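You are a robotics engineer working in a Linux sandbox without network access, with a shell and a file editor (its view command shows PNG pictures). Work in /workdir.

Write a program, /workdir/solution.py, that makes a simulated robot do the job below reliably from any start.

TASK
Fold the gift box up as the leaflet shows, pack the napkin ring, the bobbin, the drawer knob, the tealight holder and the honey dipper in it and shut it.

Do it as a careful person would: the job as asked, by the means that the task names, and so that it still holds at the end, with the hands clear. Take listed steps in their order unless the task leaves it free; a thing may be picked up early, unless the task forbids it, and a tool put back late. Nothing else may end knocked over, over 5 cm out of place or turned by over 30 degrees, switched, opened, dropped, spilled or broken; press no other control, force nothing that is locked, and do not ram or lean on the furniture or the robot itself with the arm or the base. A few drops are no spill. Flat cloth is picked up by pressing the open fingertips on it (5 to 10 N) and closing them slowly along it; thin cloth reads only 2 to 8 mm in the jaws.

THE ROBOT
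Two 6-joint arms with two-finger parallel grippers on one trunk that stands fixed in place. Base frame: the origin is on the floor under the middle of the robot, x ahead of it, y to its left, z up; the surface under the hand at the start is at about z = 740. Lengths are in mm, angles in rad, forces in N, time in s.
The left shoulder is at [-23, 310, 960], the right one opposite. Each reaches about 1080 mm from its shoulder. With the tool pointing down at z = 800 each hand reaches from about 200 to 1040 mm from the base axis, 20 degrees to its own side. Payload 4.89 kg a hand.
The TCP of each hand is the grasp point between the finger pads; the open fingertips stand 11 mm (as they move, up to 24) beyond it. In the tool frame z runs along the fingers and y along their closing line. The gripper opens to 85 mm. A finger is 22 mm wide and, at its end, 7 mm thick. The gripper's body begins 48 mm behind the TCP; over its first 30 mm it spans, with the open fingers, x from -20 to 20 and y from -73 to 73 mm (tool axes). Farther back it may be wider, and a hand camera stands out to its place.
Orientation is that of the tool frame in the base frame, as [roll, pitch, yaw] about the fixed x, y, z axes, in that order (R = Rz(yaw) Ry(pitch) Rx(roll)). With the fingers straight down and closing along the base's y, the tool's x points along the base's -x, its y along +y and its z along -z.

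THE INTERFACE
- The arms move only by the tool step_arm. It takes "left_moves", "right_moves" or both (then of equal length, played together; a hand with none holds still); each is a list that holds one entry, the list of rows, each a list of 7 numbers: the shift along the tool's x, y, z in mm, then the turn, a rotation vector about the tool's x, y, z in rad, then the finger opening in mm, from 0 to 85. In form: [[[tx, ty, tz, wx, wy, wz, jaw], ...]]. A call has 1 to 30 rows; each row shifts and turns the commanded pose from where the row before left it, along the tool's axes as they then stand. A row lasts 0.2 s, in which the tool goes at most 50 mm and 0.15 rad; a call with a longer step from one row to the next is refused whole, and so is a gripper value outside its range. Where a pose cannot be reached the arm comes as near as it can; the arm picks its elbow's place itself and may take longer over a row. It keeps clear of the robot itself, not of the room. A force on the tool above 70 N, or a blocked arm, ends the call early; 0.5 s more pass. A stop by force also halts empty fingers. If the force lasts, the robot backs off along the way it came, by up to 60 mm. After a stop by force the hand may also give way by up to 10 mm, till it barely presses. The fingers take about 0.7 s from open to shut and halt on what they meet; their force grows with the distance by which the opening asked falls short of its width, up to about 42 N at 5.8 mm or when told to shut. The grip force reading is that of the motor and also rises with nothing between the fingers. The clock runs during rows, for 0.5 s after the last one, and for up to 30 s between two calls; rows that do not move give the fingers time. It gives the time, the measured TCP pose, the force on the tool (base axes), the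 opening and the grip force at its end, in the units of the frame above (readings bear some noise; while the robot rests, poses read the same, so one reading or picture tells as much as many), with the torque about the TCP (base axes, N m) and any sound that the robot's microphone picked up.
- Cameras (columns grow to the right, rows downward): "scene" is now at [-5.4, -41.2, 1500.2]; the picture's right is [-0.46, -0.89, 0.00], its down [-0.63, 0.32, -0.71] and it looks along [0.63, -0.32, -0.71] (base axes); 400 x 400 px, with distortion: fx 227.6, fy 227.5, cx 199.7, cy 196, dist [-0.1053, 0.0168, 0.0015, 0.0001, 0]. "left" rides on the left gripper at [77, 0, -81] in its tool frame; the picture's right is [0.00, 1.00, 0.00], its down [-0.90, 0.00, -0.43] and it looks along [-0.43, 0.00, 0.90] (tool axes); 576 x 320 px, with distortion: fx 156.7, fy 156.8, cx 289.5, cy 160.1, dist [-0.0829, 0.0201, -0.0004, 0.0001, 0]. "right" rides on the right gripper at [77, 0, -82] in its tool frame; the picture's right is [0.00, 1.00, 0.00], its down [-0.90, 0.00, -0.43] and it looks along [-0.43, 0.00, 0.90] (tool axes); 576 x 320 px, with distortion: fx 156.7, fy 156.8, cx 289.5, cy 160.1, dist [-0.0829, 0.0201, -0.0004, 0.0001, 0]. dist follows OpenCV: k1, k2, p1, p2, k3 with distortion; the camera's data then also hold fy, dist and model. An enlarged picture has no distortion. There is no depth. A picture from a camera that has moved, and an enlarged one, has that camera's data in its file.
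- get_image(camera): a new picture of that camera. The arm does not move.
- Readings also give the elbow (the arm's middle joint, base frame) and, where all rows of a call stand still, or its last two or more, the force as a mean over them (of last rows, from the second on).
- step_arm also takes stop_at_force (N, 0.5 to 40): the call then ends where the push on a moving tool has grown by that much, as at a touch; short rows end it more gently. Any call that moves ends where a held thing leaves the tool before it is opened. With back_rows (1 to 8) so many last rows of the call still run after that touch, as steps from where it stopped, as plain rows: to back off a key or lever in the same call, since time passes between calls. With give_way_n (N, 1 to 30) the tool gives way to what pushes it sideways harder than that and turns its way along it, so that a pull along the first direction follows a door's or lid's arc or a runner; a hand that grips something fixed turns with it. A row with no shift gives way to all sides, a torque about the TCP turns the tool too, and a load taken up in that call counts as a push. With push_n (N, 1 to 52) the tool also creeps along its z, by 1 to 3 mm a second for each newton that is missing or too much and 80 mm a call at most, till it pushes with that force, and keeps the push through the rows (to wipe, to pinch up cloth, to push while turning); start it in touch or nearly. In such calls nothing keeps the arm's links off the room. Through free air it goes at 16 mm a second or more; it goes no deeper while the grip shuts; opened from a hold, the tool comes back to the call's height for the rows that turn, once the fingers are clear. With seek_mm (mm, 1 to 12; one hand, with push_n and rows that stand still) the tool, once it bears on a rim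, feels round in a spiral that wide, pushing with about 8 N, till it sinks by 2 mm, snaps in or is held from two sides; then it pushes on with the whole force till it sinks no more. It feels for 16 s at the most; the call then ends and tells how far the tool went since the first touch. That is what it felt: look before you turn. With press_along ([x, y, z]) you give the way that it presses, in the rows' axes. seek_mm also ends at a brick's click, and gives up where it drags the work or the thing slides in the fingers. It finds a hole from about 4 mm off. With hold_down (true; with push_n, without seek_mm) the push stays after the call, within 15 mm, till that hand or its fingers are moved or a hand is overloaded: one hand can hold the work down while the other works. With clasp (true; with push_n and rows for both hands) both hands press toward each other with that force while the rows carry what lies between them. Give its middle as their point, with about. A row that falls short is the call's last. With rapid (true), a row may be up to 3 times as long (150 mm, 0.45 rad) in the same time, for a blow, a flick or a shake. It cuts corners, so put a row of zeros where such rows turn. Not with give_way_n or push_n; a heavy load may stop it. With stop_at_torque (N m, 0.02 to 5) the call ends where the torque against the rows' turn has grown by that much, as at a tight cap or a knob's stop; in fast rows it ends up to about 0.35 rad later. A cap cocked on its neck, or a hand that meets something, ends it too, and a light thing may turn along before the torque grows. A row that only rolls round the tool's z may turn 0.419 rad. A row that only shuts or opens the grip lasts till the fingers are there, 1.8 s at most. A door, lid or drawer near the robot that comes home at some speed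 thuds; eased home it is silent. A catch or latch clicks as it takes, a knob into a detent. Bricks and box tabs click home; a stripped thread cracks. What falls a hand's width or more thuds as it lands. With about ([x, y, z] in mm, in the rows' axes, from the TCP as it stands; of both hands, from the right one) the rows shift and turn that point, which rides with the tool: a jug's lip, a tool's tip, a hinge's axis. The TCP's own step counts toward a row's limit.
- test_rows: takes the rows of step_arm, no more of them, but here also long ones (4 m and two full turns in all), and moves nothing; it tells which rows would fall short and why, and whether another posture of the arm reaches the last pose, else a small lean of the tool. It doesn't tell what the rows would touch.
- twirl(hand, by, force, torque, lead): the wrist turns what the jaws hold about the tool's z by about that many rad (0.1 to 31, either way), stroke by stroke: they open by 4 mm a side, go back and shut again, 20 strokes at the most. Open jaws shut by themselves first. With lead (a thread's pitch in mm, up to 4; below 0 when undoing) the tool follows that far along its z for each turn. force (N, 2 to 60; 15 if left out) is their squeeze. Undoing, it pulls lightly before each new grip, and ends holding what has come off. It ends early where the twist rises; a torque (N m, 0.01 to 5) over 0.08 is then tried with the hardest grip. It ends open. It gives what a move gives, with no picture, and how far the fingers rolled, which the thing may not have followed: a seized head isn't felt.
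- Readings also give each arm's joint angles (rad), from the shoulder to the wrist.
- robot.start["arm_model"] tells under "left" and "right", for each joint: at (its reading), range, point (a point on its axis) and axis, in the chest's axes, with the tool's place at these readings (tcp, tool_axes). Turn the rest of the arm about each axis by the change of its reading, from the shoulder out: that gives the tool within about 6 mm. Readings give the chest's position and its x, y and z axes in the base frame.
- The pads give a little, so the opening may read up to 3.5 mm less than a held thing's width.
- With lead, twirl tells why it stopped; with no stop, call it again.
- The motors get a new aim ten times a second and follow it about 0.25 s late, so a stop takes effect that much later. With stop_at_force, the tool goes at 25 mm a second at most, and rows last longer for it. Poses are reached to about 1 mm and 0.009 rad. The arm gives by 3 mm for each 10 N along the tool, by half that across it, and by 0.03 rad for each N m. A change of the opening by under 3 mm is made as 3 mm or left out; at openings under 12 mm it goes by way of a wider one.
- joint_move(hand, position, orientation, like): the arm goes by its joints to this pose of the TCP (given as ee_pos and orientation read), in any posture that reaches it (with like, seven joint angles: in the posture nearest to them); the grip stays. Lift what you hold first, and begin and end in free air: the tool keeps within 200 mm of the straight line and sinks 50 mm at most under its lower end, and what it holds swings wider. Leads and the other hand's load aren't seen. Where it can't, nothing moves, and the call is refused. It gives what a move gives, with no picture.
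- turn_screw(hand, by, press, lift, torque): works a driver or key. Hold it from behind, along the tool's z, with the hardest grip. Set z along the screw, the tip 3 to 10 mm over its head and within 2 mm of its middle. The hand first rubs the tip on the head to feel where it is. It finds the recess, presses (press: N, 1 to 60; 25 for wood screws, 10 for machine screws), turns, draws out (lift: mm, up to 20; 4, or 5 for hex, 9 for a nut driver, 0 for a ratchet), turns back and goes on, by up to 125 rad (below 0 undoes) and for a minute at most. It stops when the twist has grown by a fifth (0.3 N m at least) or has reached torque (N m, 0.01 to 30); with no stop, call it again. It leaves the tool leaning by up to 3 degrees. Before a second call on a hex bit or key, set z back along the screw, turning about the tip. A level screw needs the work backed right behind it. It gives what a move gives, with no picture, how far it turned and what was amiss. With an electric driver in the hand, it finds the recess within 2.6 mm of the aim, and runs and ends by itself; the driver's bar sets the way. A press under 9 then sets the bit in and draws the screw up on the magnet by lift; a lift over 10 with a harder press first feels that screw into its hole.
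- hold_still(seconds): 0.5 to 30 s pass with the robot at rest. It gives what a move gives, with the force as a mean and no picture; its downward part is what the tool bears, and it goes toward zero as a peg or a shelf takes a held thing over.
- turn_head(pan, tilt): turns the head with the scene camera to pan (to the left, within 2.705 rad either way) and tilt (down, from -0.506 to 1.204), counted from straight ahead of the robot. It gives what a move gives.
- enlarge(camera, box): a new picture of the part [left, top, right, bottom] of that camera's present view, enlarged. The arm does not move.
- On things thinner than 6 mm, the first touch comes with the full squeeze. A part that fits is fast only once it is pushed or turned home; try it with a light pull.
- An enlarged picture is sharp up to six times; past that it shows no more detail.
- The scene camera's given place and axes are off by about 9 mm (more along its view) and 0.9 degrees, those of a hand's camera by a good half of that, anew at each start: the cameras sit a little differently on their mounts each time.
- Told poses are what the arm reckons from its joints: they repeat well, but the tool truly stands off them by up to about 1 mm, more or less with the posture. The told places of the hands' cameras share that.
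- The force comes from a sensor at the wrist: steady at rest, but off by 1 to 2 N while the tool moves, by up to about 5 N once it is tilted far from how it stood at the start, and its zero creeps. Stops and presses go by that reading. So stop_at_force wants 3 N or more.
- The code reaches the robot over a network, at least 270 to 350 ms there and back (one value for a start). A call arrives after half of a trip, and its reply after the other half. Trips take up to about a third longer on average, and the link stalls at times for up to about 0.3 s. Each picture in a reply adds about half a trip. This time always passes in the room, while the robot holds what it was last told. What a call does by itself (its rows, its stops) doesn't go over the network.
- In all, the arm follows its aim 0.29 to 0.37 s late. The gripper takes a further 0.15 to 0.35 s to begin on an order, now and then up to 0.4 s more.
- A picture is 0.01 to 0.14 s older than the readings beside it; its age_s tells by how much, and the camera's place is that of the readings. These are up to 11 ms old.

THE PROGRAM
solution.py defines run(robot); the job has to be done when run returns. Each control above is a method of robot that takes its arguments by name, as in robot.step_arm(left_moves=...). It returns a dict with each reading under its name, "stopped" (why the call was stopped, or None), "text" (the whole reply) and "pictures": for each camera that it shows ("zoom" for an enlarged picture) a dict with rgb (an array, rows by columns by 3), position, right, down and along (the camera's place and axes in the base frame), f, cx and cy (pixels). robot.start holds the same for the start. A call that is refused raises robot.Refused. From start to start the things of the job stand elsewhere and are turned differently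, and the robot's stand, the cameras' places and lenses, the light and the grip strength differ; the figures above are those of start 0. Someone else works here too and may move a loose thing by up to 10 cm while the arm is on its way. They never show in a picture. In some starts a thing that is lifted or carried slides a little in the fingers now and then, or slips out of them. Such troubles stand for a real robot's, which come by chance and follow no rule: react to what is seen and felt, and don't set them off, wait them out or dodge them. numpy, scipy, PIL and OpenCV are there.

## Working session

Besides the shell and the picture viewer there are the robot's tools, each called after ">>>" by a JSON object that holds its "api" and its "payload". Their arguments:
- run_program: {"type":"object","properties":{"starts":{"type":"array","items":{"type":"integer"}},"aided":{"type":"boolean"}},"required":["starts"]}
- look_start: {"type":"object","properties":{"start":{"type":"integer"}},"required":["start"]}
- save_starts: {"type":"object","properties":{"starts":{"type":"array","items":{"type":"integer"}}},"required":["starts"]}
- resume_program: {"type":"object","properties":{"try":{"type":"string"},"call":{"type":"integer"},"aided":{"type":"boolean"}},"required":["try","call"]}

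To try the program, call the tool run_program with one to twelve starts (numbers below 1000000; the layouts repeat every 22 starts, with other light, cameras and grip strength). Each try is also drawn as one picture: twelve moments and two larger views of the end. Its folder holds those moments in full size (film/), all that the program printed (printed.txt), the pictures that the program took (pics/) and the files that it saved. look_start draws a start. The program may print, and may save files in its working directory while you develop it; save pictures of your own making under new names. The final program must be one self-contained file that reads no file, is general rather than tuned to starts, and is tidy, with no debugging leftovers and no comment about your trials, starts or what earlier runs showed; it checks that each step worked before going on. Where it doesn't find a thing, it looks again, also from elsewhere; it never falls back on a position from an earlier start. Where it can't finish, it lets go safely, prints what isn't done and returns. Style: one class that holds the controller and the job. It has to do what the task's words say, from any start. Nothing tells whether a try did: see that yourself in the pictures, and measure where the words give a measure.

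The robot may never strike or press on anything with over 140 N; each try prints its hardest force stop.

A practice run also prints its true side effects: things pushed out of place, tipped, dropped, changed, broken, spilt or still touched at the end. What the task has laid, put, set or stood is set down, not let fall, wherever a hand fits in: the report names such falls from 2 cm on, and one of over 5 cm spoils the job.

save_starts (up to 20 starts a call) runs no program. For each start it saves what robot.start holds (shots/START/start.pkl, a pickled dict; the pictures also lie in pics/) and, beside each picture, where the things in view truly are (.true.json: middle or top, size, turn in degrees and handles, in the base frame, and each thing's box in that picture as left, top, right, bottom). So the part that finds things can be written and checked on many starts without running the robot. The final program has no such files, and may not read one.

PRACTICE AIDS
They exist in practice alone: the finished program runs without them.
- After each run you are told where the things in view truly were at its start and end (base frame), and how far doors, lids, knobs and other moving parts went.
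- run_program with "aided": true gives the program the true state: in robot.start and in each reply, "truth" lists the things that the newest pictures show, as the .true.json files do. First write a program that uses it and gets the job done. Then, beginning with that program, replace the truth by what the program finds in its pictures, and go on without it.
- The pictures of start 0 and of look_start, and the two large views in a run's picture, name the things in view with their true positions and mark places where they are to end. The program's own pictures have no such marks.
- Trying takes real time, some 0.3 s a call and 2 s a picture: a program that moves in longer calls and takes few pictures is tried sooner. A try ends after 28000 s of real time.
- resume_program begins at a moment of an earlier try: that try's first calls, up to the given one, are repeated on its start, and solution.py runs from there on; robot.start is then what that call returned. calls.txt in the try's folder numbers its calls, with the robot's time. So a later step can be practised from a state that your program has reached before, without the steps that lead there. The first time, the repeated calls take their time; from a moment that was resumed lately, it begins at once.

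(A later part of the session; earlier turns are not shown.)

>>> {"api": "run_program", "payload": {"starts": [600008,600009,600010,600011,600012,600013,600014,600015], "aided": true}}

```text
start 600008: the program ran to its end; ended at 938 s after 372 calls; force stops 0; side effects: none; picture: runs/097_start600008/film.png
truly, at the start (base frame, mm): gift box middle [690.0, 434.0, 742.0], turned 58.0 degrees; napkin ring middle [879.0, 126.0, 751.0], turned 33.0 degrees; gift box inside top [688.0, 435.0, 743.0], turned 58.0 degrees; bobbin middle [808.0, 172.0, 752.0], turned -179.0 degrees; drawer knob middle [887.0, 256.0, 752.0], turned 56.0 degrees; tealight holder middle [985.0, 297.0, 751.0], turned -122.0 degrees; honey dipper middle [987.0, 150.0, 751.0], turned -140.0 degrees; gift box left lid wing middle [419.0, 470.0, 741.0], turned to 0.0 degrees (shut 90.0, open 0.0); gift box left back ear middle [520.0, 397.0, 742.0], turned to -0.0 degrees (shut 90.0, open 0.0); gift box lid middle [480.0, 563.0, 741.0], turned to 0.1 degrees (shut 90.0, open 0.0); gift box back wall middle [582.0, 500.0, 742.0], turned to -0.1 degrees (shut 90.0, open 0.0); gift box left side middle [626.0, 331.0, 742.0], turned to -0.0 degrees (shut 90.0, open 0.0); gift box lid flap middle [381.0, 624.0, 741.0], turned to -0.0 degrees (shut 90.0, open 0.0); gift box right lid wing middle [535.0, 659.0, 741.0], turned to 0.0 degrees (shut 90.0, open 0.0); gift box right back ear middle [646.0, 602.0, 742.0], turned to -0.0 degrees (shut 90.0, open 0.0); gift box left front ear middle [735.0, 264.0, 742.0], turned to -0.0 degrees (shut 90.0, open 0.0)
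truly, at the end (base frame, mm): gift box middle [597.0, 263.0, 741.0], turned 43.0 degrees; gift box inside top [596.0, 265.0, 743.0], turned 43.0 degrees; drawer knob middle [653.0, 255.0, 755.0], turned 130.0 degrees; tealight holder middle [566.0, 244.0, 754.0], turned 176.0 degrees; honey dipper middle [556.0, 306.0, 754.0], turned 42.0 degrees; gift box right back ear middle [581.0, 383.0, 766.0], turned to 89.4 degrees (shut 90.0, open 0.0); gift box back wall middle [528.0, 339.0, 766.0], turned to 87.4 degrees (shut 90.0, open 0.0)
truly, parts that move: gift box left lid wing turns from 90 (shut) to 0 (open) degrees: 0 at the start, 0 to 171 on the way, 95.6 at the end; gift box left back ear turns from 90 (shut) to 0 (open) degrees: -0 at the start, -75.3 to 162.1 on the way, 89.4 at the end; gift box lid turns from 90 (shut) to 0 (open) degrees: 0.1 at the start, -1.6 to 92.9 on the way, 92.9 at the end; gift box back wall turns from 90 (shut) to 0 (open) degrees: -0.1 at the start, -0.1 to 90.5 on the way, 87.4 at the end; gift box left side turns from 90 (shut) to 0 (open) degrees: -0 at the start, -0 to 159.8 on the way, 89.5 at the end; gift box lid flap turns from 90 (shut) to 0 (open) degrees: -0 at the start, -0 to 131.4 on the way, 86.8 at the end; gift box right lid wing turns from 90 (shut) to 0 (open) degrees: 0 at the start, 0 to 172 on the way, 97.2 at the end; gift box right back ear turns from 90 (shut) to 0 (open) degrees: -0 at the start, -78.9 to 158.3 on the way, 89.4 at the end
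Trying again: the napkin ring slipped out of the fingers.
Trying again: the bobbin slipped out of the fingers.
The box is folded, packed and shut.

start 600009: the program ran to its end; ended at 992 s after 386 calls; force stops 0; side effects: none; picture: runs/097_start600009/film.png
truly, at the start (base frame, mm): gift box middle [753.0, 306.0, 741.0], turned 39.0 degrees; napkin ring middle [921.0, 231.0, 754.0], turned 7.0 degrees; gift box inside top [752.0, 308.0, 743.0], turned 39.0 degrees; bobbin middle [955.0, 328.0, 752.0], turned 171.0 degrees; drawer knob middle [951.0, 115.0, 752.0], turned -108.0 degrees; tealight holder middle [1038.0, 282.0, 751.0], turned 34.0 degrees; honey dipper middle [774.0, 54.0, 751.0], turned 35.0 degrees; gift box lid middle [599.0, 499.0, 741.0], turned to 0.0 degrees (shut 90.0, open 0.0); gift box left lid wing middle [510.0, 432.0, 741.0], turned to 0.0 degrees (shut 90.0, open 0.0); gift box back wall middle [674.0, 405.0, 741.0], turned to -0.0 degrees (shut 90.0, open 0.0); gift box left back ear middle [580.0, 329.0, 741.0], turned to 0.0 degrees (shut 90.0, open 0.0); gift box lid flap middle [526.0, 589.0, 741.0], turned to 0.0 degrees (shut 90.0, open 0.0); gift box right lid wing middle [683.0, 571.0, 741.0], turned to 0.0 degrees (shut 90.0, open 0.0); gift box right back ear middle [768.0, 479.0, 741.0], turned to 0.0 degrees (shut 90.0, open 0.0); gift box left side middle [658.0, 231.0, 741.0], turned to 0.0 degrees (shut 90.0, open 0.0); gift box left front ear middle [738.0, 132.0, 741.0], turned to -0.0 degrees (shut 90.0, open 0.0)
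truly, at the end (base frame, mm): gift box middle [619.0, 258.0, 741.0], turned 45.0 degrees; napkin ring middle [639.0, 302.0, 754.0], turned 117.0 degrees; gift box inside top [618.0, 259.0, 743.0], turned 45.0 degrees; bobbin middle [629.0, 204.0, 755.0], turned 131.0 degrees; tealight holder middle [579.0, 239.0, 754.0], turned -55.0 degrees; honey dipper middle [572.0, 305.0, 754.0], turned 45.0 degrees
truly, parts that move: gift box lid turns from 90 (shut) to 0 (open) degrees: 0 at the start, -1.1 to 92.3 on the way, 92.3 at the end; gift box left lid wing turns from 90 (shut) to 0 (open) degrees: 0 at the start, 0 to 172 on the way, 96.6 at the end; gift box back wall turns from 90 (shut) to 0 (open) degrees: -0 at the start, -0 to 90.5 on the way, 89.6 at the end; gift box left back ear turns from 90 (shut) to 0 (open) degrees: 0 at the start, -74.8 to 159.9 on the way, 89.6 at the end; gift box lid flap turns from 90 (shut) to 0 (open) degrees: 0 at the start, 0 to 131 on the way, 87.8 at the end; gift box right lid wing turns from 90 (shut) to 0 (open) degrees: 0 at the start, 0 to 172 on the way, 97.2 at the end; gift box right back ear turns from 90 (shut) to 0 (open) degrees: 0 at the start, -78.9 to 158.5 on the way, 89.6 at the end; gift box left side turns from 90 (shut) to 0 (open) degrees: 0 at the start, 0 to 159.7 on the way, 89.9 at the end
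Trying again: the tealight holder slipped out of the fingers.
Trying again: the napkin ring slipped out of the fingers.
The box is folded, packed and shut.

start 600010: the program ran to its end; ended at 1139 s after 537 calls; force stops 0; side effects: honey dipper was dropped, not set down; honey dipper was let fall 5 cm into its place; picture: runs/097_start600010/film.png
truly, at the start (base frame, mm): gift box middle [618.0, -179.0, 741.0], turned 22.0 degrees; napkin ring middle [669.0, -522.0, 751.0], turned -101.0 degrees; gift box inside top [617.0, -178.0, 743.0], turned 22.0 degrees; bobbin middle [820.0, -598.0, 752.0], turned 119.0 degrees; drawer knob middle [853.0, -504.0, 752.0], turned -8.0 degrees; tealight holder middle [693.0, -419.0, 751.0], turned -27.0 degrees; honey dipper middle [586.0, -500.0, 751.0], turned 117.0 degrees; gift box back wall middle [571.0, -63.0, 741.0], turned to -0.0 degrees (shut 90.0, open 0.0); gift box left back ear middle [459.0, -108.0, 741.0], turned to 0.0 degrees (shut 90.0, open 0.0); gift box lid middle [526.0, 49.0, 741.0], turned to 0.0 degrees (shut 90.0, open 0.0); gift box right back ear middle [683.0, -18.0, 741.0], turned to 0.0 degrees (shut 90.0, open 0.0); gift box left lid wing middle [421.0, 11.0, 741.0], turned to 0.0 degrees (shut 90.0, open 0.0); gift box right lid wing middle [627.0, 94.0, 741.0], turned to 0.0 degrees (shut 90.0, open 0.0); gift box left side middle [506.0, -224.0, 741.0], turned to 0.0 degrees (shut 90.0, open 0.0); gift box right side middle [730.0, -134.0, 741.0], turned to 0.0 degrees (shut 90.0, open 0.0); gift box left front ear middle [553.0, -343.0, 741.0], turned to -0.0 degrees (shut 90.0, open 0.0)
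truly, at the end (base frame, mm): gift box middle [573.0, -151.0, 741.0], turned 4.0 degrees; napkin ring middle [669.0, -522.0, 751.0], turned -101.0 degrees; gift box inside top [573.0, -149.0, 743.0], turned 4.0 degrees; bobbin middle [820.0, -598.0, 752.0], turned 119.0 degrees; drawer knob middle [853.0, -504.0, 752.0], turned -8.0 degrees; tealight holder middle [693.0, -419.0, 751.0], turned -27.0 degrees; honey dipper middle [598.0, -267.0, 751.0], turned -178.0 degrees; vane middle [545.0, 483.0, 768.0], turned -90.0 degrees; vane middle [601.0, 483.0, 768.0], turned -90.0 degrees; vane hub middle [570.0, 655.0, 749.0], turned -90.0 degrees; vane middle [657.0, 483.0, 768.0], turned -90.0 degrees
truly, parts that move: gift box back wall turns from 90 (shut) to 0 (open) degrees: -0 at the start, -0 to 35.8 on the way, 35.8 at the end; gift box left back ear turns from 90 (shut) to 0 (open) degrees: 0 at the start, -76.1 to 156.9 on the way, 84.3 at the end; gift box lid turns from 90 (shut) to 0 (open) degrees: 0 at the start, -2.5 to 3.1 on the way, -0.6 at the end; gift box right back ear turns from 90 (shut) to 0 (open) degrees: 0 at the start, -78.3 to 157.5 on the way, 84.3 at the end; gift box left lid wing turns from 90 (shut) to 0 (open) degrees: 0 at the start, 0 to 172 on the way, 95.9 at the end; gift box right lid wing turns from 90 (shut) to 0 (open) degrees: 0 at the start, 0 to 172 on the way, 96.8 at the end; gift box left side turns from 90 (shut) to 0 (open) degrees: 0 at the start, 0 to 160 on the way, 89.1 at the end; gift box right side turns from 90 (shut) to 0 (open) degrees: 0 at the start, 0 to 160.7 on the way, 89.1 at the end
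Trying again: the honey dipper slipped out of the fingers.
Trying again: the box is not where it was.
Trying again: the honey dipper could not be taken up.
Trying again: the box is not where it was.
Trying again: the box is not where it was.
Trying again: the honey dipper could not be taken up.
Trying again: the box is not where it was.
Not done: honey dipper; tealight holder; napkin ring; bobbin; drawer knob; shut

start 600011: the program ran to its end; ended at 1431 s after 658 calls; force stops 0; side effects: honey dipper was dropped, not set down; honey dipper was let fall 7 cm into its place; picture: runs/097_start600011/film.png
truly, at the start (base frame, mm): gift box middle [699.0, 420.0, 742.0], turned 23.0 degrees; napkin ring middle [845.0, 39.0, 751.0], turned -7.0 degrees; gift box inside top [698.0, 421.0, 743.0], turned 23.0 degrees; bobbin middle [939.0, 270.0, 752.0], turned 171.0 degrees; drawer knob middle [973.0, 146.0, 752.0], turned -112.0 degrees; tealight holder middle [1026.0, 200.0, 751.0], turned -174.0 degrees; honey dipper middle [882.0, 130.0, 751.0], turned -31.0 degrees; gift box left back ear middle [539.0, 489.0, 742.0], turned to -0.0 degrees (shut 90.0, open 0.0); gift box left side middle [587.0, 373.0, 742.0], turned to -0.0 degrees (shut 90.0, open 0.0); gift box left lid wing middle [500.0, 608.0, 741.0], turned to 0.0 degrees (shut 90.0, open 0.0); gift box back wall middle [650.0, 536.0, 742.0], turned to -0.1 degrees (shut 90.0, open 0.0); gift box left front ear middle [636.0, 256.0, 742.0], turned to -0.0 degrees (shut 90.0, open 0.0); gift box lid middle [604.0, 647.0, 741.0], turned to 0.1 degrees (shut 90.0, open 0.0); gift box front wall middle [747.0, 304.0, 742.0], turned to -0.0 degrees (shut 90.0, open 0.0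); gift box right back ear middle [762.0, 582.0, 742.0], turned to -0.0 degrees (shut 90.0, open 0.0); gift box wall top middle [757.0, 278.0, 742.0], turned to 0.0 degrees (shut 90.0, open 0.0)
truly, at the end (base frame, mm): gift box middle [626.0, 324.0, 741.0], turned 45.0 degrees; gift box inside top [625.0, 325.0, 743.0], turned 45.0 degrees; bobbin middle [639.0, 295.0, 755.0], turned 48.0 degrees; tealight holder middle [589.0, 303.0, 754.0], turned -98.0 degrees; gift box back wall middle [553.0, 396.0, 766.0], turned to 87.5 degrees (shut 90.0, open 0.0); gift box right back ear middle [605.0, 442.0, 766.0], turned to 89.4 degrees (shut 90.0, open 0.0); gift box left back ear middle [507.0, 343.0, 766.0], turned to 89.4 degrees (shut 90.0, open 0.0)
truly, parts that move: gift box left back ear turns from 90 (shut) to 0 (open) degrees: -0 at the start, -75.2 to 160.2 on the way, 89.4 at the end; gift box left side turns from 90 (shut) to 0 (open) degrees: -0 at the start, -0 to 159.8 on the way, 89.3 at the end; gift box left lid wing turns from 90 (shut) to 0 (open) degrees: 0 at the start, 0 to 172 on the way, 97.3 at the end; gift box back wall turns from 90 (shut) to 0 (open) degrees: -0.1 at the start, -0.1 to 90.5 on the way, 87.5 at the end; gift box left front ear turns from 90 (shut) to 0 (open) degrees: -0 at the start, -75.2 to 142 on the way, 89.6 at the end; gift box lid turns from 90 (shut) to 0 (open) degrees: 0.1 at the start, -1.5 to 93.3 on the way, 93.3 at the end; gift box front wall turns from 90 (shut) to 0 (open) degrees: -0 at the start, -0 to 92.6 on the way, 89.4 at the end; gift box right back ear turns from 90 (shut) to 0 (open) degrees: -0 at the start, -78.8 to 160.2 on the way, 89.4 at the end
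Trying again: the honey dipper slipped out of the fingers.
Trying again: the honey dipper could not be taken up.
Trying again: the honey dipper could not be taken up.
Trying again: the honey dipper could not be taken up.
Trying again: the honey dipper could not be taken up.
Trying again: the honey dipper could not be taken up.
Trying again: the bobbin slipped out of the fingers.
The box is folded, packed and shut.

start 600012: the program ran to its end; ended at 980 s after 388 calls; force stops 0; side effects: none; picture: runs/097_start600012/film.png
truly, at the start (base frame, mm): gift box middle [801.0, 324.0, 741.0], turned 26.0 degrees; napkin ring middle [886.0, 77.0, 751.0], turned -81.0 degrees; gift box inside top [801.0, 325.0, 743.0], turned 26.0 degrees; bobbin middle [988.0, 106.0, 752.0], turned -123.0 degrees; tealight holder middle [948.0, 5.0, 751.0], turned -142.0 degrees; honey dipper middle [1083.0, 193.0, 751.0], turned -175.0 degrees; gift box left back ear middle [638.0, 384.0, 741.0], turned to 0.0 degrees (shut 90.0, open 0.0); gift box left lid wing middle [593.0, 500.0, 741.0], turned to 0.0 degrees (shut 90.0, open 0.0); gift box left side middle [693.0, 271.0, 741.0], turned to 0.0 degrees (shut 90.0, open 0.0); gift box lid middle [694.0, 545.0, 741.0], turned to 0.0 degrees (shut 90.0, open 0.0); gift box back wall middle [747.0, 437.0, 741.0], turned to -0.0 degrees (shut 90.0, open 0.0); gift box lid flap middle [643.0, 650.0, 741.0], turned to 0.0 degrees (shut 90.0, open 0.0); gift box left front ear middle [749.0, 157.0, 741.0], turned to -0.0 degrees (shut 90.0, open 0.0)
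truly, at the end (base frame, mm): gift box middle [610.0, 259.0, 741.0], turned 44.0 degrees; gift box inside top [609.0, 260.0, 743.0], turned 44.0 degrees; vane middle [229.0, 771.0, 768.0], turned -45.0 degrees
truly, parts that move: gift box left back ear turns from 90 (shut) to 0 (open) degrees: 0 at the start, -74 to 162.3 on the way, 89.5 at the end; gift box left lid wing turns from 90 (shut) to 0 (open) degrees: 0 at the start, 0 to 172 on the way, 98 at the end; gift box left side turns from 90 (shut) to 0 (open) degrees: 0 at the start, 0 to 159.4 on the way, 89.4 at the end; gift box lid turns from 90 (shut) to 0 (open) degrees: 0 at the start, -1.9 to 93.2 on the way, 93.2 at the end; gift box back wall turns from 90 (shut) to 0 (open) degrees: -0 at the start, -0 to 90.5 on the way, 88.7 at the end; gift box lid flap turns from 90 (shut) to 0 (open) degrees: 0 at the start, 0 to 131.6 on the way, 86.8 at the end; gift box left front ear turns from 90 (shut) to 0 (open) degrees: -0 at the start, -74.1 to 146.7 on the way, 89.6 at the end; gift box right back ear turns from 90 (shut) to 0 (open) degrees: 0 at the start, -78.9 to 157.1 on the way, 90.9 at the end
Trying again: the tealight holder slipped out of the fingers.
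Trying again: the bobbin slipped out of the fingers.
The box is folded, packed and shut.

start 600013: the program ran to its end; ended at 1566 s after 788 calls; force stops 0; side effects: honey dipper was let fall 4 cm into its place; picture: runs/097_start600013/film.png
truly, at the start (base frame, mm): gift box middle [740.0, 289.0, 741.0], turned 36.0 degrees; napkin ring middle [1092.0, 231.0, 751.0], turned -107.0 degrees; gift box inside top [739.0, 291.0, 743.0], turned 36.0 degrees; bobbin middle [831.0, 19.0, 752.0], turned -10.0 degrees; drawer knob middle [944.0, 337.0, 752.0], turned 116.0 degrees; tealight holder middle [1019.0, 141.0, 751.0], turned -37.0 degrees; honey dipper middle [892.0, 152.0, 753.0], turned 145.0 degrees; gift box left lid wing middle [504.0, 427.0, 741.0], turned to 0.0 degrees (shut 90.0, open 0.0); gift box lid middle [596.0, 489.0, 741.0], turned to 0.0 degrees (shut 90.0, open 0.0); gift box left back ear middle [569.0, 321.0, 741.0], turned to 0.0 degrees (shut 90.0, open 0.0); gift box back wall middle [666.0, 392.0, 741.0], turned to -0.0 degrees (shut 90.0, open 0.0); gift box lid flap middle [528.0, 583.0, 741.0], turned to 0.0 degrees (shut 90.0, open 0.0); gift box right lid wing middle [684.0, 557.0, 741.0], turned to 0.0 degrees (shut 90.0, open 0.0); gift box right back ear middle [764.0, 461.0, 741.0], turned to 0.0 degrees (shut 90.0, open 0.0); gift box left side middle [642.0, 219.0, 741.0], turned to 0.0 degrees (shut 90.0, open 0.0); gift box left front ear middle [716.0, 116.0, 741.0], turned to -0.0 degrees (shut 90.0, open 0.0)
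truly, at the end (base frame, mm): gift box middle [606.0, 257.0, 741.0], turned 42.0 degrees; napkin ring middle [1092.0, 231.0, 751.0], turned -107.0 degrees; gift box inside top [605.0, 258.0, 743.0], turned 42.0 degrees; bobbin middle [831.0, 19.0, 752.0], turned -10.0 degrees; drawer knob middle [944.0, 337.0, 752.0], turned 116.0 degrees; tealight holder middle [1019.0, 141.0, 751.0], turned -37.0 degrees; honey dipper middle [610.0, 184.0, 779.0], turned -139.0 degrees; gift box lid flap middle [394.0, 489.0, 873.0], turned to 66.6 degrees (shut 90.0, open 0.0); gift box right lid wing middle [521.0, 483.0, 827.0], turned to 97.1 degrees (shut 90.0, open 0.0); gift box lid middle [451.0, 427.0, 809.0], turned to -1.4 degrees (shut 90.0, open 0.0); gift box left lid wing middle [389.0, 362.0, 827.0], turned to 96.9 degrees (shut 90.0, open 0.0); gift box right back ear middle [589.0, 379.0, 766.0], turned to 83.0 degrees (shut 90.0, open 0.0); gift box back wall middle [523.0, 348.0, 753.0], turned to 28.7 degrees (shut 90.0, open 0.0)
truly, parts that move: gift box left lid wing turns from 90 (shut) to 0 (open) degrees: 0 at the start, 0 to 172 on the way, 96.9 at the end; gift box lid turns from 90 (shut) to 0 (open) degrees: 0 at the start, -2.2 to 0.1 on the way, -1.4 at the end; gift box left back ear turns from 90 (shut) to 0 (open) degrees: 0 at the start, -76 to 158.3 on the way, 84.6 at the end; gift box back wall turns from 90 (shut) to 0 (open) degrees: -0 at the start, -0 to 33.5 on the way, 28.7 at the end; gift box lid flap turns from 90 (shut) to 0 (open) degrees: 0 at the start, 0 to 130.2 on the way, 66.6 at the end; gift box right lid wing turns from 90 (shut) to 0 (open) degrees: 0 at the start, 0 to 172 on the way, 97.1 at the end; gift box right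 back ear turns from 90 (shut) to 0 (open) degrees: 0 at the start, -78.9 to 160.8 on the way, 83 at the end; gift box left side turns from 90 (shut) to 0 (open) degrees: 0 at the start, 0 to 160 on the way, 90 at the end
Trying again: the honey dipper slipped out of the fingers.
Trying again: the honey dipper could not be taken up.
Trying again: the honey dipper could not be taken up.
Trying again: the honey dipper could not be taken up.
Trying again: the honey dipper could not be taken up.
Trying again: the honey dipper could not be taken up.
Trying again: the honey dipper could not be taken up.
Not done: honey dipper; tealight holder; napkin ring; bobbin; drawer knob; shut

start 600014: the program ran to its end; ended at 428 s after 146 calls; force stops 0; side effects: none; picture: runs/097_start600014/film.png
truly, at the start (base frame, mm): gift box middle [687.0, 411.0, 741.0], turned 38.0 degrees; napkin ring middle [1005.0, 265.0, 751.0], turned -43.0 degrees; gift box inside top [686.0, 412.0, 743.0], turned 38.0 degrees; bobbin middle [922.0, 261.0, 752.0], turned -74.0 degrees; drawer knob middle [920.0, 74.0, 752.0], turned -161.0 degrees; tealight holder middle [815.0, 15.0, 751.0], turned -86.0 degrees; honey dipper middle [1084.0, 185.0, 751.0], turned 48.0 degrees; gift box left back ear middle [515.0, 437.0, 741.0], turned to 0.0 degrees (shut 90.0, open 0.0); gift box back wall middle [610.0, 510.0, 741.0], turned to -0.0 degrees (shut 90.0, open 0.0); gift box left lid wing middle [447.0, 541.0, 741.0], turned to 0.0 degrees (shut 90.0, open 0.0); gift box left side middle [591.0, 337.0, 741.0], turned to 0.0 degrees (shut 90.0, open 0.0); gift box lid middle [537.0, 606.0, 741.0], turned to 0.0 degrees (shut 90.0, open 0.0); gift box right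 back ear middle [706.0, 583.0, 741.0], turned to 0.0 degrees (shut 90.0, open 0.0); gift box right lid wing middle [623.0, 676.0, 741.0], turned to 0.0 degrees (shut 90.0, open 0.0); gift box lid flap middle [466.0, 698.0, 741.0], turned to 0.0 degrees (shut 90.0, open 0.0); gift box right side middle [783.0, 484.0, 741.0], turned to 0.0 degrees (shut 90.0, open 0.0)
truly, at the end (base frame, mm): gift box middle [595.0, 278.0, 742.0], turned 44.0 degrees; napkin ring middle [1005.0, 265.0, 751.0], turned -43.0 degrees; gift box inside top [594.0, 279.0, 743.0], turned 44.0 degrees; bobbin middle [922.0, 261.0, 752.0], turned -74.0 degrees; drawer knob middle [920.0, 74.0, 752.0], turned -161.0 degrees; tealight holder middle [815.0, 15.0, 751.0], turned -86.0 degrees; honey dipper middle [1084.0, 185.0, 751.0], turned 48.0 degrees; gift box lid flap middle [342.0, 538.0, 741.0], turned to 0.0 degrees (shut 90.0, open 0.0); gift box right lid wing middle [500.0, 534.0, 742.0], turned to 0.0 degrees (shut 90.0, open 0.0); gift box lid middle [423.0, 455.0, 742.0], turned to -0.1 degrees (shut 90.0, open 0.0); gift box right back ear middle [594.0, 441.0, 767.0], turned to -45.0 degrees (shut 90.0, open 0.0); gift box left lid wing middle [341.0, 380.0, 742.0], turned to 0.0 degrees (shut 90.0, open 0.0); gift box back wall middle [507.0, 368.0, 742.0], turned to 0.1 degrees (shut 90.0, open 0.0)
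truly, parts that move: gift box left back ear turns from 90 (shut) to 0 (open) degrees: 0 at the start, -78.4 to 0 on the way, -45 at the end; gift box back wall turns from 90 (shut) to 0 (open) degrees: -0 at the start, -0 to 0.2 on the way, 0.1 at the end; gift box left lid wing turns from 90 (shut) to 0 (open) degrees: 0 at the start, 0 to 0 on the way, 0 at the end; gift box left side turns from 90 (shut) to 0 (open) degrees: 0 at the start, 0 to 160.7 on the way, 96.3 at the end; gift box lid turns from 90 (shut) to 0 (open) degrees: 0 at the start, -0.2 to 0 on the way, -0.1 at the end; gift box right back ear turns from 90 (shut) to 0 (open) degrees: 0 at the start, -78.9 to 0 on the way, -45 at the end; gift box right lid wing turns from 90 (shut) to 0 (open) degrees: 0 at the start, 0 to 0 on the way, 0 at the end; gift box lid flap turns from 90 (shut) to 0 (open) degrees: 0 at the start, 0 to 0 on the way, 0 at the end
Trying again: the box is not where it was.
Not done: left side; right front ear; left front ear; right back ear; left back ear; front wall; back wall; right lid wing; lid flap; left lid wing; back wall; honey dipper; tealight holder; napkin ring; bobbin; drawer knob; shut

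start 600015: the program ran to its end; ended at 857 s after 365 calls; force stops 0; side effects: none; picture: runs/097_start600015/film.png
truly, at the start (base frame, mm): gift box middle [656.0, -215.0, 742.0], turned -4.0 degrees; napkin ring middle [686.0, -600.0, 751.0], turned -24.0 degrees; gift box inside top [656.0, -213.0, 743.0], turned -4.0 degrees; bobbin middle [755.0, -498.0, 752.0], turned 56.0 degrees; drawer knob middle [551.0, -522.0, 752.0], turned -133.0 degrees; tealight holder middle [901.0, -409.0, 751.0], turned -116.0 degrees; honey dipper middle [863.0, -489.0, 751.0], turned 11.0 degrees; gift box left lid wing middle [561.0, 41.0, 741.0], turned to 0.0 degrees (shut 90.0, open 0.0); gift box left back ear middle [543.0, -82.0, 742.0], turned to -0.0 degrees (shut 90.0, open 0.0); gift box lid middle [671.0, 31.0, 741.0], turned to 0.1 degrees (shut 90.0, open 0.0); gift box back wall middle [664.0, -89.0, 742.0], turned to -0.1 degrees (shut 90.0, open 0.0); gift box left side middle [535.0, -207.0, 742.0], turned to -0.0 degrees (shut 90.0, open 0.0); gift box lid flap middle [679.0, 147.0, 741.0], turned to -0.0 degrees (shut 90.0, open 0.0); gift box inner wall middle [644.0, -394.0, 742.0], turned to 0.0 degrees (shut 90.0, open 0.0); gift box right lid wing middle [782.0, 27.0, 741.0], turned to 0.0 degrees (shut 90.0, open 0.0); gift box left front ear middle [527.0, -334.0, 742.0], turned to -0.0 degrees (shut 90.0, open 0.0)
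truly, at the end (base frame, mm): gift box middle [572.0, -146.0, 741.0], turned 2.0 degrees; napkin ring middle [613.0, -134.0, 754.0], turned 38.0 degrees; gift box inside top [572.0, -145.0, 743.0], turned 2.0 degrees; bobbin middle [544.0, -186.0, 755.0], turned 150.0 degrees; drawer knob middle [610.0, -187.0, 755.0], turned -29.0 degrees; tealight holder middle [536.0, -141.0, 754.0], turned -96.0 degrees; honey dipper middle [567.0, -80.0, 754.0], turned 2.0 degrees; vane middle [545.0, 483.0, 768.0], turned -90.0 degrees; vane middle [601.0, 483.0, 768.0], turned -90.0 degrees; vane hub middle [570.0, 655.0, 749.0], turned -90.0 degrees; vane middle [657.0, 483.0, 768.0], turned -90.0 degrees
truly, parts that move: gift box left lid wing turns from 90 (shut) to 0 (open) degrees: 0 at the start, 0 to 172 on the way, 97.5 at the end; gift box left back ear turns from 90 (shut) to 0 (open) degrees: -0 at the start, -74.9 to 159.8 on the way, 89.4 at the end; gift box lid turns from 90 (shut) to 0 (open) degrees: 0.1 at the start, -1.7 to 93.2 on the way, 93.2 at the end; gift box back wall turns from 90 (shut) to 0 (open) degrees: -0.1 at the start, -0.1 to 90.5 on the way, 87.5 at the end; gift box left side turns from 90 (shut) to 0 (open) degrees: -0 at the start, -0 to 159.7 on the way, 89.3 at the end; gift box lid flap turns from 90 (shut) to 0 (open) degrees: -0 at the start, -0 to 133.5 on the way, 86.5 at the end; gift box inner wall turns from 90 (shut) to 0 (open) degrees: 0 at the start, 0 to 119 on the way, 87.6 at the end; gift box right lid wing turns from 90 (shut) to 0 (open) degrees: 0 at the start, 0 to 172 on the way, 96.6 at the end
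Trying again: the tealight holder slipped out of the fingers.
Trying again: the drawer knob slipped out of the fingers.
The box is folded, packed and shut.
```

```bash
cd /workdir/runs; cut -c1-210 097_start600014/log.txt | sed -n '1,140p' | tail -n +12
```

```text
moves [('swing', (-100, 14.548334276165292)), ('drag', array([6.5, 6.5, 0. ]))] #31 60.4 d[-0.3  0. ] -0.1 
   fit [33, 34] ok [(135, 148), (168, 170)] [1.3 1.3 0.1] d[ 1.  -0.4] -0.1 |
   fit [39] ok [(318, 470)] [1.6 1.6 0.1] d[0.1 0.4] -0.1 |
moves [('drag', array([2.8, 2.8, 0. ]))] #39 77.5 d[0.1 0.4] -0.1 
   fit [41, 42] ok [(108, 192), (191, 193)] [1.3 1.4 0.2] d[ 0.1 -1.1] -0.2 |
pressing #44 86.7 hold14 d[0.  0.4] -0.1 
dragged  #45 87.8 L [ 3.4  0.4 26.2] F [-4  0  8] j0 d[ 3.1 -0.3] -0.2 
TRAVELOFF left [ 0.4  0.9 -5.1] #47 91.5 d[-0.8 -0.4] -0.1 
   fit [48] ok [(316, 469)] [1.6 1.6 0.2] d[-0.1  0.5] -0.2 |
moves [] #48 91.5 d[-0.1  0.5] -0.2 
plan left 1 spot [-50. -70.] az 240 tilt 35 room 24 cpu 1.3
   fit [50, 51] ok [(169, 188), (263, 282)] [1.  1.  0.1] d[ 0.1 -1.2] -0.1 |
held     #53 105.0 L [161.6   1.2 110. ] F [0 0 0] j0 hold40 d[0.2 0.7] -0.2 
floor -3.0 #55 109.7 L [163.1   0.8  23.5] F [0 0 1] j0 hold46 d[0.5 0.7] -0.0 
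push     #57 112.8 L [154.1   1.2  24.1] F [25  4  1] j0 hold47 d[-0.5  0.9] 0.5 
t45      #58 115.0 L [133.7   0.2  51.2] F [0 0 0] j0 hold46 d[-1.  1.] 0.8 RS=5
rest     #59 117.0 L [159.5  -0.2  25.8] F [0 0 0] j0 hold47 d[-0.7  1.2] 0.6 
push     #61 120.3 L [152.9   1.   25.2] F [24  3  1] j0 hold47 d[-1.6  1.6] 1.0 RS=7
t45      #62 122.5 L [138.5   1.1  54.7] F [13  3  7] j0 hold46 d[-1.9  1.8] 1.1 RS=48
rest     #63 124.5 L [158.3   0.5  25.9] F [0 0 0] j0 hold47 d[-1.9  1.8] 1.1 RS=21
top      #64 130.3 L [72.8 -0.3 42.9] F [24  4 23] j0 hold47 d[-1.6  2. ] 1.3 RBE=-47 RS=153 RFE=-47
back     #66 143.9 L [128.3   0.2 113.6] F [0 0 0] j0 hold46 d[-1.8  1.7] 1.5 RBE=-45 RS=96 RFE=-45
ADRIFT right [  1.    2.1 -22.4] #66 145.5 L [128.8  -0.1 113.2] F [0 0 0] j0 R [-51.8 -75.2  88.4] F [-1  0  1] j0 d[-1.8  1.7] 1.5 
TRAVELOFF right [ 1.9 -3.7 -1.4] #68 150.6 L [ 47.    1.  218.1] F [0 0 0] j85 d[-2.   1.5] 1.4 
   fit [69] ok [(344, 536)] [1.5 1.5 0.1] d[ 0.3 -0.3] -0.1 RBE -42(-45)+-4.1 RFE -40(-45)+-2.9 RS 97(96)+-0.7 |
   fit [69] FAILED [(245, 495)] [1.5 1.5 0.1] d[ 0.3 -0.3] -0.1 RBE 3(-45)+-8.0 RFE 9(-45)+-8.0 RS 42(96)+-8.0 |
   fit [69] ok [(346, 540)] [1.5 1.5 0.1] d[ 0.2 -0.3] -0.1 RBE -42(-45)+-4.1 RFE -40(-45)+-2.9 RS 97(96)+-0.7 |
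   fit [69] FAILED [(245, 495)] [1.5 1.5 0.1] d[ 0.2 -0.3] -0.1 RBE 3(-45)+-8.0 RFE 9(-45)+-8.0 RS 42(96)+-8.0 |
   fit [71] ok [(322, 575)] [1.7 1.7 0.2] d[-0.4  0.2] -0.1 RBE -42(-45)+-8.0 RFE -42(-45)+-8.0 RS 97(96)+-0.9 |
   fit [71] FAILED [(237, 568)] [1.7 1.7 0.2] d[-0.4  0.2] -0.1 RBE 9(-45)+-8.0 RFE 0(-45)+-8.0 RS 33(96)+-8.0 |
   fit [71] ok [(318, 557)] [1.7 1.7 0.2] d[-0.3  0.2] -0.1 RBE -42(-45)+-8.0 RFE -42(-45)+-8.0 RS 97(96)+-0.9 |
   fit [71] FAILED [(238, 558)] [1.7 1.7 0.2] d[-0.3  0.2] -0.1 RBE 3(-45)+-8.0 RFE -3(-45)+-8.0 RS 39(96)+-8.0 |
   fit [73] ok [(478, 546)] [1.5 1.5 0.1] d[-0.7  0.3] 0.1 RBE -43(-45)+-1.5 RFE -45(-45)+-1.2 RS 97(96)+-0.8 |
   fit [73] ok [(356, 533)] [1.5 1.5 0.1] d[-0.8  0.4] 0.1 RBE 4(-45)+-7.3 RFE -1(-45)+-7.4 RS 49(96)+-5.1 |
== left side  #73 t=157 cpu=12
plan right 0 spot [-20. -70.] az 320 tilt 45 room 24 cpu 1.6
   fit [75, 76] ok [(241, 340), (338, 350)] [1.1 1.1 0.1] d[-2.  -0.1] -0.0 |
held     #78 170.6 hold36 R [-183.2   -1.4  110.9] F [0 0 0] j0 d[-0.7  0.3] 0.1 
top      #79 177.2 hold45 R [-69.1  -1.1  43.3] F [-21   1  22] j0 d[ 3.3 -1. ] -1.1 LBE=-46 LS=153 LFE=-46
back     #81 191.9 hold46 R [-140.4   -1.4  114.7] F [ 0  1 -1] j0 d[ 3.5 -0.9] -1.2 LBE=-44 LS=96 LFE=-44
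ADRIFT left [ -2.3   2.8 -16.3] #81 193.5 L [-14.5 -74.4  94.7] F [0 0 1] j0 R [-139.3   -1.9  114.4] F [0 1 0] j0 d[ 3.5 -0.9] -1.2 
   fit [84] ok [(370, 571)] [1.6 1.5 0.2] d[0.2 0.1] -0.2 LBE -43(-44)+-0.7 LS 96(96)+-0.7 LFE -42(-44)+-8.0 |
   fit [84] ok [(314, 517)] [1.6 1.5 0.2] d[0.2 0. ] -0.1 LBE 16(-44)+-7.7 LS 31(96)+-6.2 LFE 18(-44)+-8.0 |
   WRONG {'left back ear': (16, -43.9), 'left side': (31, 95.7), 'left front ear': (18, -43.9)}
NOT YET  #84 198.7 L [ 43.7   1.3 217.9] F [0 0 0] j85 d[0.2 0. ] -0.1 
== left side  #84 t=199 cpu=14
plan right 0 spot [ 20. -25.] az 300 tilt 35 room 24 cpu 1.9
TRAVELOFF right [ 1.1 -1.6 -1.4] #85 205.3 L [ 20.  -28.5 111.9] F [0 0 1] j0 R [-182.2   -1.6  109.4] F [0 1 0] j0 d[ 0.2 -0.1] -0.1 
   fit [86, 87] ok [(220, 421), (339, 395)] [1.2 1.1 0.2] d[-1.7 -0.3] -0.2 | LBE 16(-44) LS 31(96) LFE 18(-44)
held     #89 212.8 hold39 R [-182.8   -1.5  109.9] F [ 0  1 -1] j0 d[ 0.2 -0.1] -0.1 
top      #90 219.4 hold45 R [-69.1   0.5  39.6] F [-15   1  16] j0 d[ 0.4 -0.2] -0.2 LBE=-77 LS=160 LFE=-77
back     #92 233.2 hold46 R [-142.    -0.3  116. ] F [0 1 0] j0 d[ 1.3 -0.7] -0.5 LBE=-45 LS=96 LFE=-45
ADRIFT left [ -0.8   1.9 -16. ] #92 234.8 L [ 21.  -28.   95.9] F [0 0 1] j0 R [-142.    -0.3  115.8] F [1 1 0] j0 d[ 1.3 -0.7] -0.5 
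   fit [95] ok [(370, 581)] [1.6 1.5 0.2] d[-0.1 -0.1] -0.2 LBE -44(-45)+-0.7 LS 96(96)+-0.7 LFE -42(-45)+-8.0 |
   fit [95] ok [(313, 529)] [1.6 1.5 0.2] d[-0.  -0.3] -0.2 LBE 14(-45)+-7.5 LS 34(96)+-5.1 LFE 21(-45)+-8.0 |
   WRONG {'left back ear': (14, -44.6), 'left side': (34, 96.2), 'left front ear': (21, -44.6)}
NOT YET  #95 239.0 L [ 46.2   0.5 217.9] F [0 0 0] j85 d[-0.  -0.3] -0.2 
== left side  #95 t=239 cpu=16
plan right 16 spot [20. 70.] az 340 tilt 25 room 24 cpu 2.1
   fit [97, 98] ok [(162, 280), (276, 332)] [1.2 1.  0.1] d[-1.8 -0.1] -0.3 | LBE 14(-45) LS 34(96) LFE 21(-45)
held     #100 253.2 hold38 R [-185.1  -40.5  111.7] F [0 0 0] j0 d[-0.1 -0.2] -0.2 
top      #101 260.5 hold42 R [-68.3 -33.4  39.4] F [-12   6  16] j0 d[ 1.6 -0.9] 0.0 LBE=-78 LS=161 LFE=-78
back     #103 275.2 hold47 R [-141.3  -40.1  116. ] F [0 0 0] j0 d[ 2.4 -1.4] 0.2 LBE=-45 LS=96 LFE=-45
ADRIFT left [ -1.6   2.3 -15.4] #103 276.8 L [19.  70.6 96.7] F [0 0 1] j0 R [-141.   -40.6  115.1] F [0 0 0] j0 d[ 2.4 -1.4] 0.2 
   fit [106] ok [(364, 564)] [1.6 1.5 0.2] d[0.3 0.3] -0.2 LBE -44(-45)+-0.7 LS 96(96)+-0.7 LFE -42(-45)+-8.0 |
   fit [106] ok [(311, 509)] [1.6 1.5 0.2] d[0.3 0.2] -0.1 LBE 14(-45)+-7.4 LS 34(96)+-4.9 LFE 18(-45)+-8.0 |
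   WRONG {'left back ear': (14, -44.8), 'left side': (34, 96.2), 'left front ear': (18, -44.7)}
NOT YET  #106 281.8 L [ 44.8   1.3 217.6] F [0 0 0] j85 d[0.3 0.2] -0.1 
== left side  #106 t=282 cpu=19
plan right 4 spot [ 50. -70.] az 280 tilt 25 room 24 cpu 2.0
   fit [108, 109] ok [(278, 384), (337, 405)] [1.1 1.  0.1] d[-1.   0.4] -0.0 | LBE 14(-45) LS 34(96) LFE 18(-45)
held     #111 296.0 hold38 R [-184.5   -5.   111.2] F [0 0 0] j0 d[0.2 0.2] -0.1 
top      #112 303.0 hold44 R [-68.2   2.5  39.8] F [-14   8  16] j0 d[0.2 0. ] -0.2 LBE=-78 LS=161 LFE=-78
back     #114 317.7 hold45 R [-141.2   -5.1  116.2] F [-1  0  0] j0 d[ 0.8 -0.8] -0.2 LBE=-45 LS=96 LFE=-45
ADRIFT left [ -1.    2.7 -17.2] #114 319.3 L [ 49.7 -71.6  92.3] F [0 0 0] j0 R [-140.8   -5.4  115.2] F [-1  0  1] j0 d[ 0.8 -0.8] -0.2 
   fit [117] ok [(376, 580)] [1.6 1.5 0.1] d[-0.  -0.1] -0.1 LBE -44(-45)+-0.7 LS 96(96)+-0.7 LFE -42(-45)+-8.0 |
   fit [117] ok [(317, 514)] [1.6 1.5 0.2] d[ 0.  -0.2] -0.1 LBE 8(-45)+-7.6 LS 33(96)+-6.6 LFE 24(-45)+-8.0 |
   WRONG {'left back ear': (8, -44.8), 'left side': (33, 96.2), 'left front ear': (24, -44.7)}
NOT YET  #117 324.3 L [ 45.9   1.2 216.6] F [0 0 0] j85 d[ 0.  -0.2] -0.1 
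== left side  #117 t=324 cpu=22
plan right 30 spot [20. 70.] az 0 tilt 25 room 24 cpu 2.0
   fit [119, 120] FAILED [(190, 382), (166, 220)] [1.2 1.3 0.1] d[ 0.1 -0.1] -0.0 | LBE 8(-45) LS 33(96) LFE 24(-45)
PRINT Trying again: the box is not where it was.
   fit [122] ok [(308, 529)] [1.6 1.5 0.2] d[-0.1 -0.1] -0.1 LS 37(96)+-4.5 | LBE 8(-45) LFE 24(-45)
   fit [122] ok [(308, 568)] [1.6 1.5 0.2] d[-0.1 -0.1] -0.1 LS 26(96)+-7.6 | LBE 8(-45) LFE 24(-45)
   WRONG {'left side': (26, 96.2)}
== left side  #122 t=336 cpu=24
plan right 10 spot [20. 70.] az 40 tilt 35 room 24 cpu 1.9
held     #125 349.1 hold41 R [-183.7    0.4  108.9] F [ 0  2 -1] j0 d[0. 0.] -0.1 
top      #127 357.6 hold43 R [-69.5  -0.5  37.7] F [-9 -7 13] j0 d[ 1.2 -0.2] -0.1 LBE=-78 LS=161 LFE=-78
back     #129 372.4 hold46 R [-139.7    0.6  113.8] F [ 1  1 -1] j0 d[ 2.1 -0.2] -0.5 LBE=-45 LS=96 LFE=-45
ADRIFT left [ -2.9  -1.8 -14.8] #129 374.0 L [22.1 71.8 97.1] F [-1  0  1] j0 R [-139.3    0.4  113.3] F [ 1  1 -1] j0 d[ 2.1 -0.2] -0.5 
   fit [132] ok [(373, 580)] [1.6 1.5 0.1] d[ 0.  -0.1] -0.1 LBE -45(-45)+-0.7 LS 96(96)+-0.7 LFE -42(-45)+-8.0 |
   fit [132] ok [(322, 526)] [1.6 1.5 0.2] d[ 0.1 -0.2] -0.1 LBE 11(-45)+-7.4 LS 34(96)+-5.5 LFE 18(-45)+-8.0 |
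   WRONG {'left back ear': (11, -45.0), 'left side': (34, 96.3), 'left front ear': (18, -45.0)}
NOT YET  #132 379.1 L [ 45.1   0.7 218.2] F [-1  0  0] j85 d[ 0.1 -0.2] -0.1 
== left side  #132 t=379 cpu=26
plan right 8 spot [ 20. -25.] az 320 tilt 25 room 24 cpu 2.2
   fit [134, 135] ok [(243, 379), (319, 395)] [1.1 1.1 0.2] d[-1.3 -0. ] -0.0 | LBE 11(-45) LS 34(96) LFE 18(-45)
held     #137 393.5 hold39 R [-184.1    5.9  111.8] F [1 1 0] j0 d[ 0.1 -0.2] -0.1 
top      #138 400.5 hold44 R [-66.8  -0.5  40.3] F [-13  -6  16] j0 d[ 0.5 -0.5] -0.2 LBE=-78 LS=161 LFE=-78
back     #140 415.2 hold47 R [-141.1    5.5  115.8] F [ 0  2 -1] j0 d[ 1.5 -0.7] -0.5 LBE=-45 LS=96 LFE=-45
ADRIFT left [ -0.5   1.6 -16.8] #140 416.8 L [ 19.7 -23.3  95.3] F [0 0 1] j0 R [-140.4    5.1  115.2] F [ 0  1 -1] j0 d[ 1.5 -0.7] -0.5 
   fit [143] ok [(375, 583)] [1.5 1.5 0.1] d[0.  0.2] -0.2 LBE -45(-45)+-0.7 LS 96(96)+-0.7 LFE -42(-45)+-8.0 |
   fit [143] ok [(313, 533)] [1.6 1.5 0.2] d[ 0.1 -0.1] -0.2 LBE 13(-45)+-7.5 LS 33(96)+-5.0 LFE 18(-45)+-8.0 |
   WRONG {'left back ear': (13, -45.0), 'left side': (33, 96.3), 'left front ear': (18, -45.0)}
NOT YET  #143 422.0 L [ 46.3   0.3 217.2] F [0 0 0] j85 d[ 0.1 -0.1] -0.2 
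PRINT Not done: left side; right front ear; left front ear; right back ear; left back ear; front wall; back wall; right lid wing; lid flap; left lid wing; back wall; honey dipper; tealight holder; napkin ring; 
== end  #145 t=427 cpu=29
final    #146 427.1 d[-0.1 -0.1] -0.2 LBE=-45 LS=96 RBE=-45 RS=96 LFE=-45 RFE=-45
```

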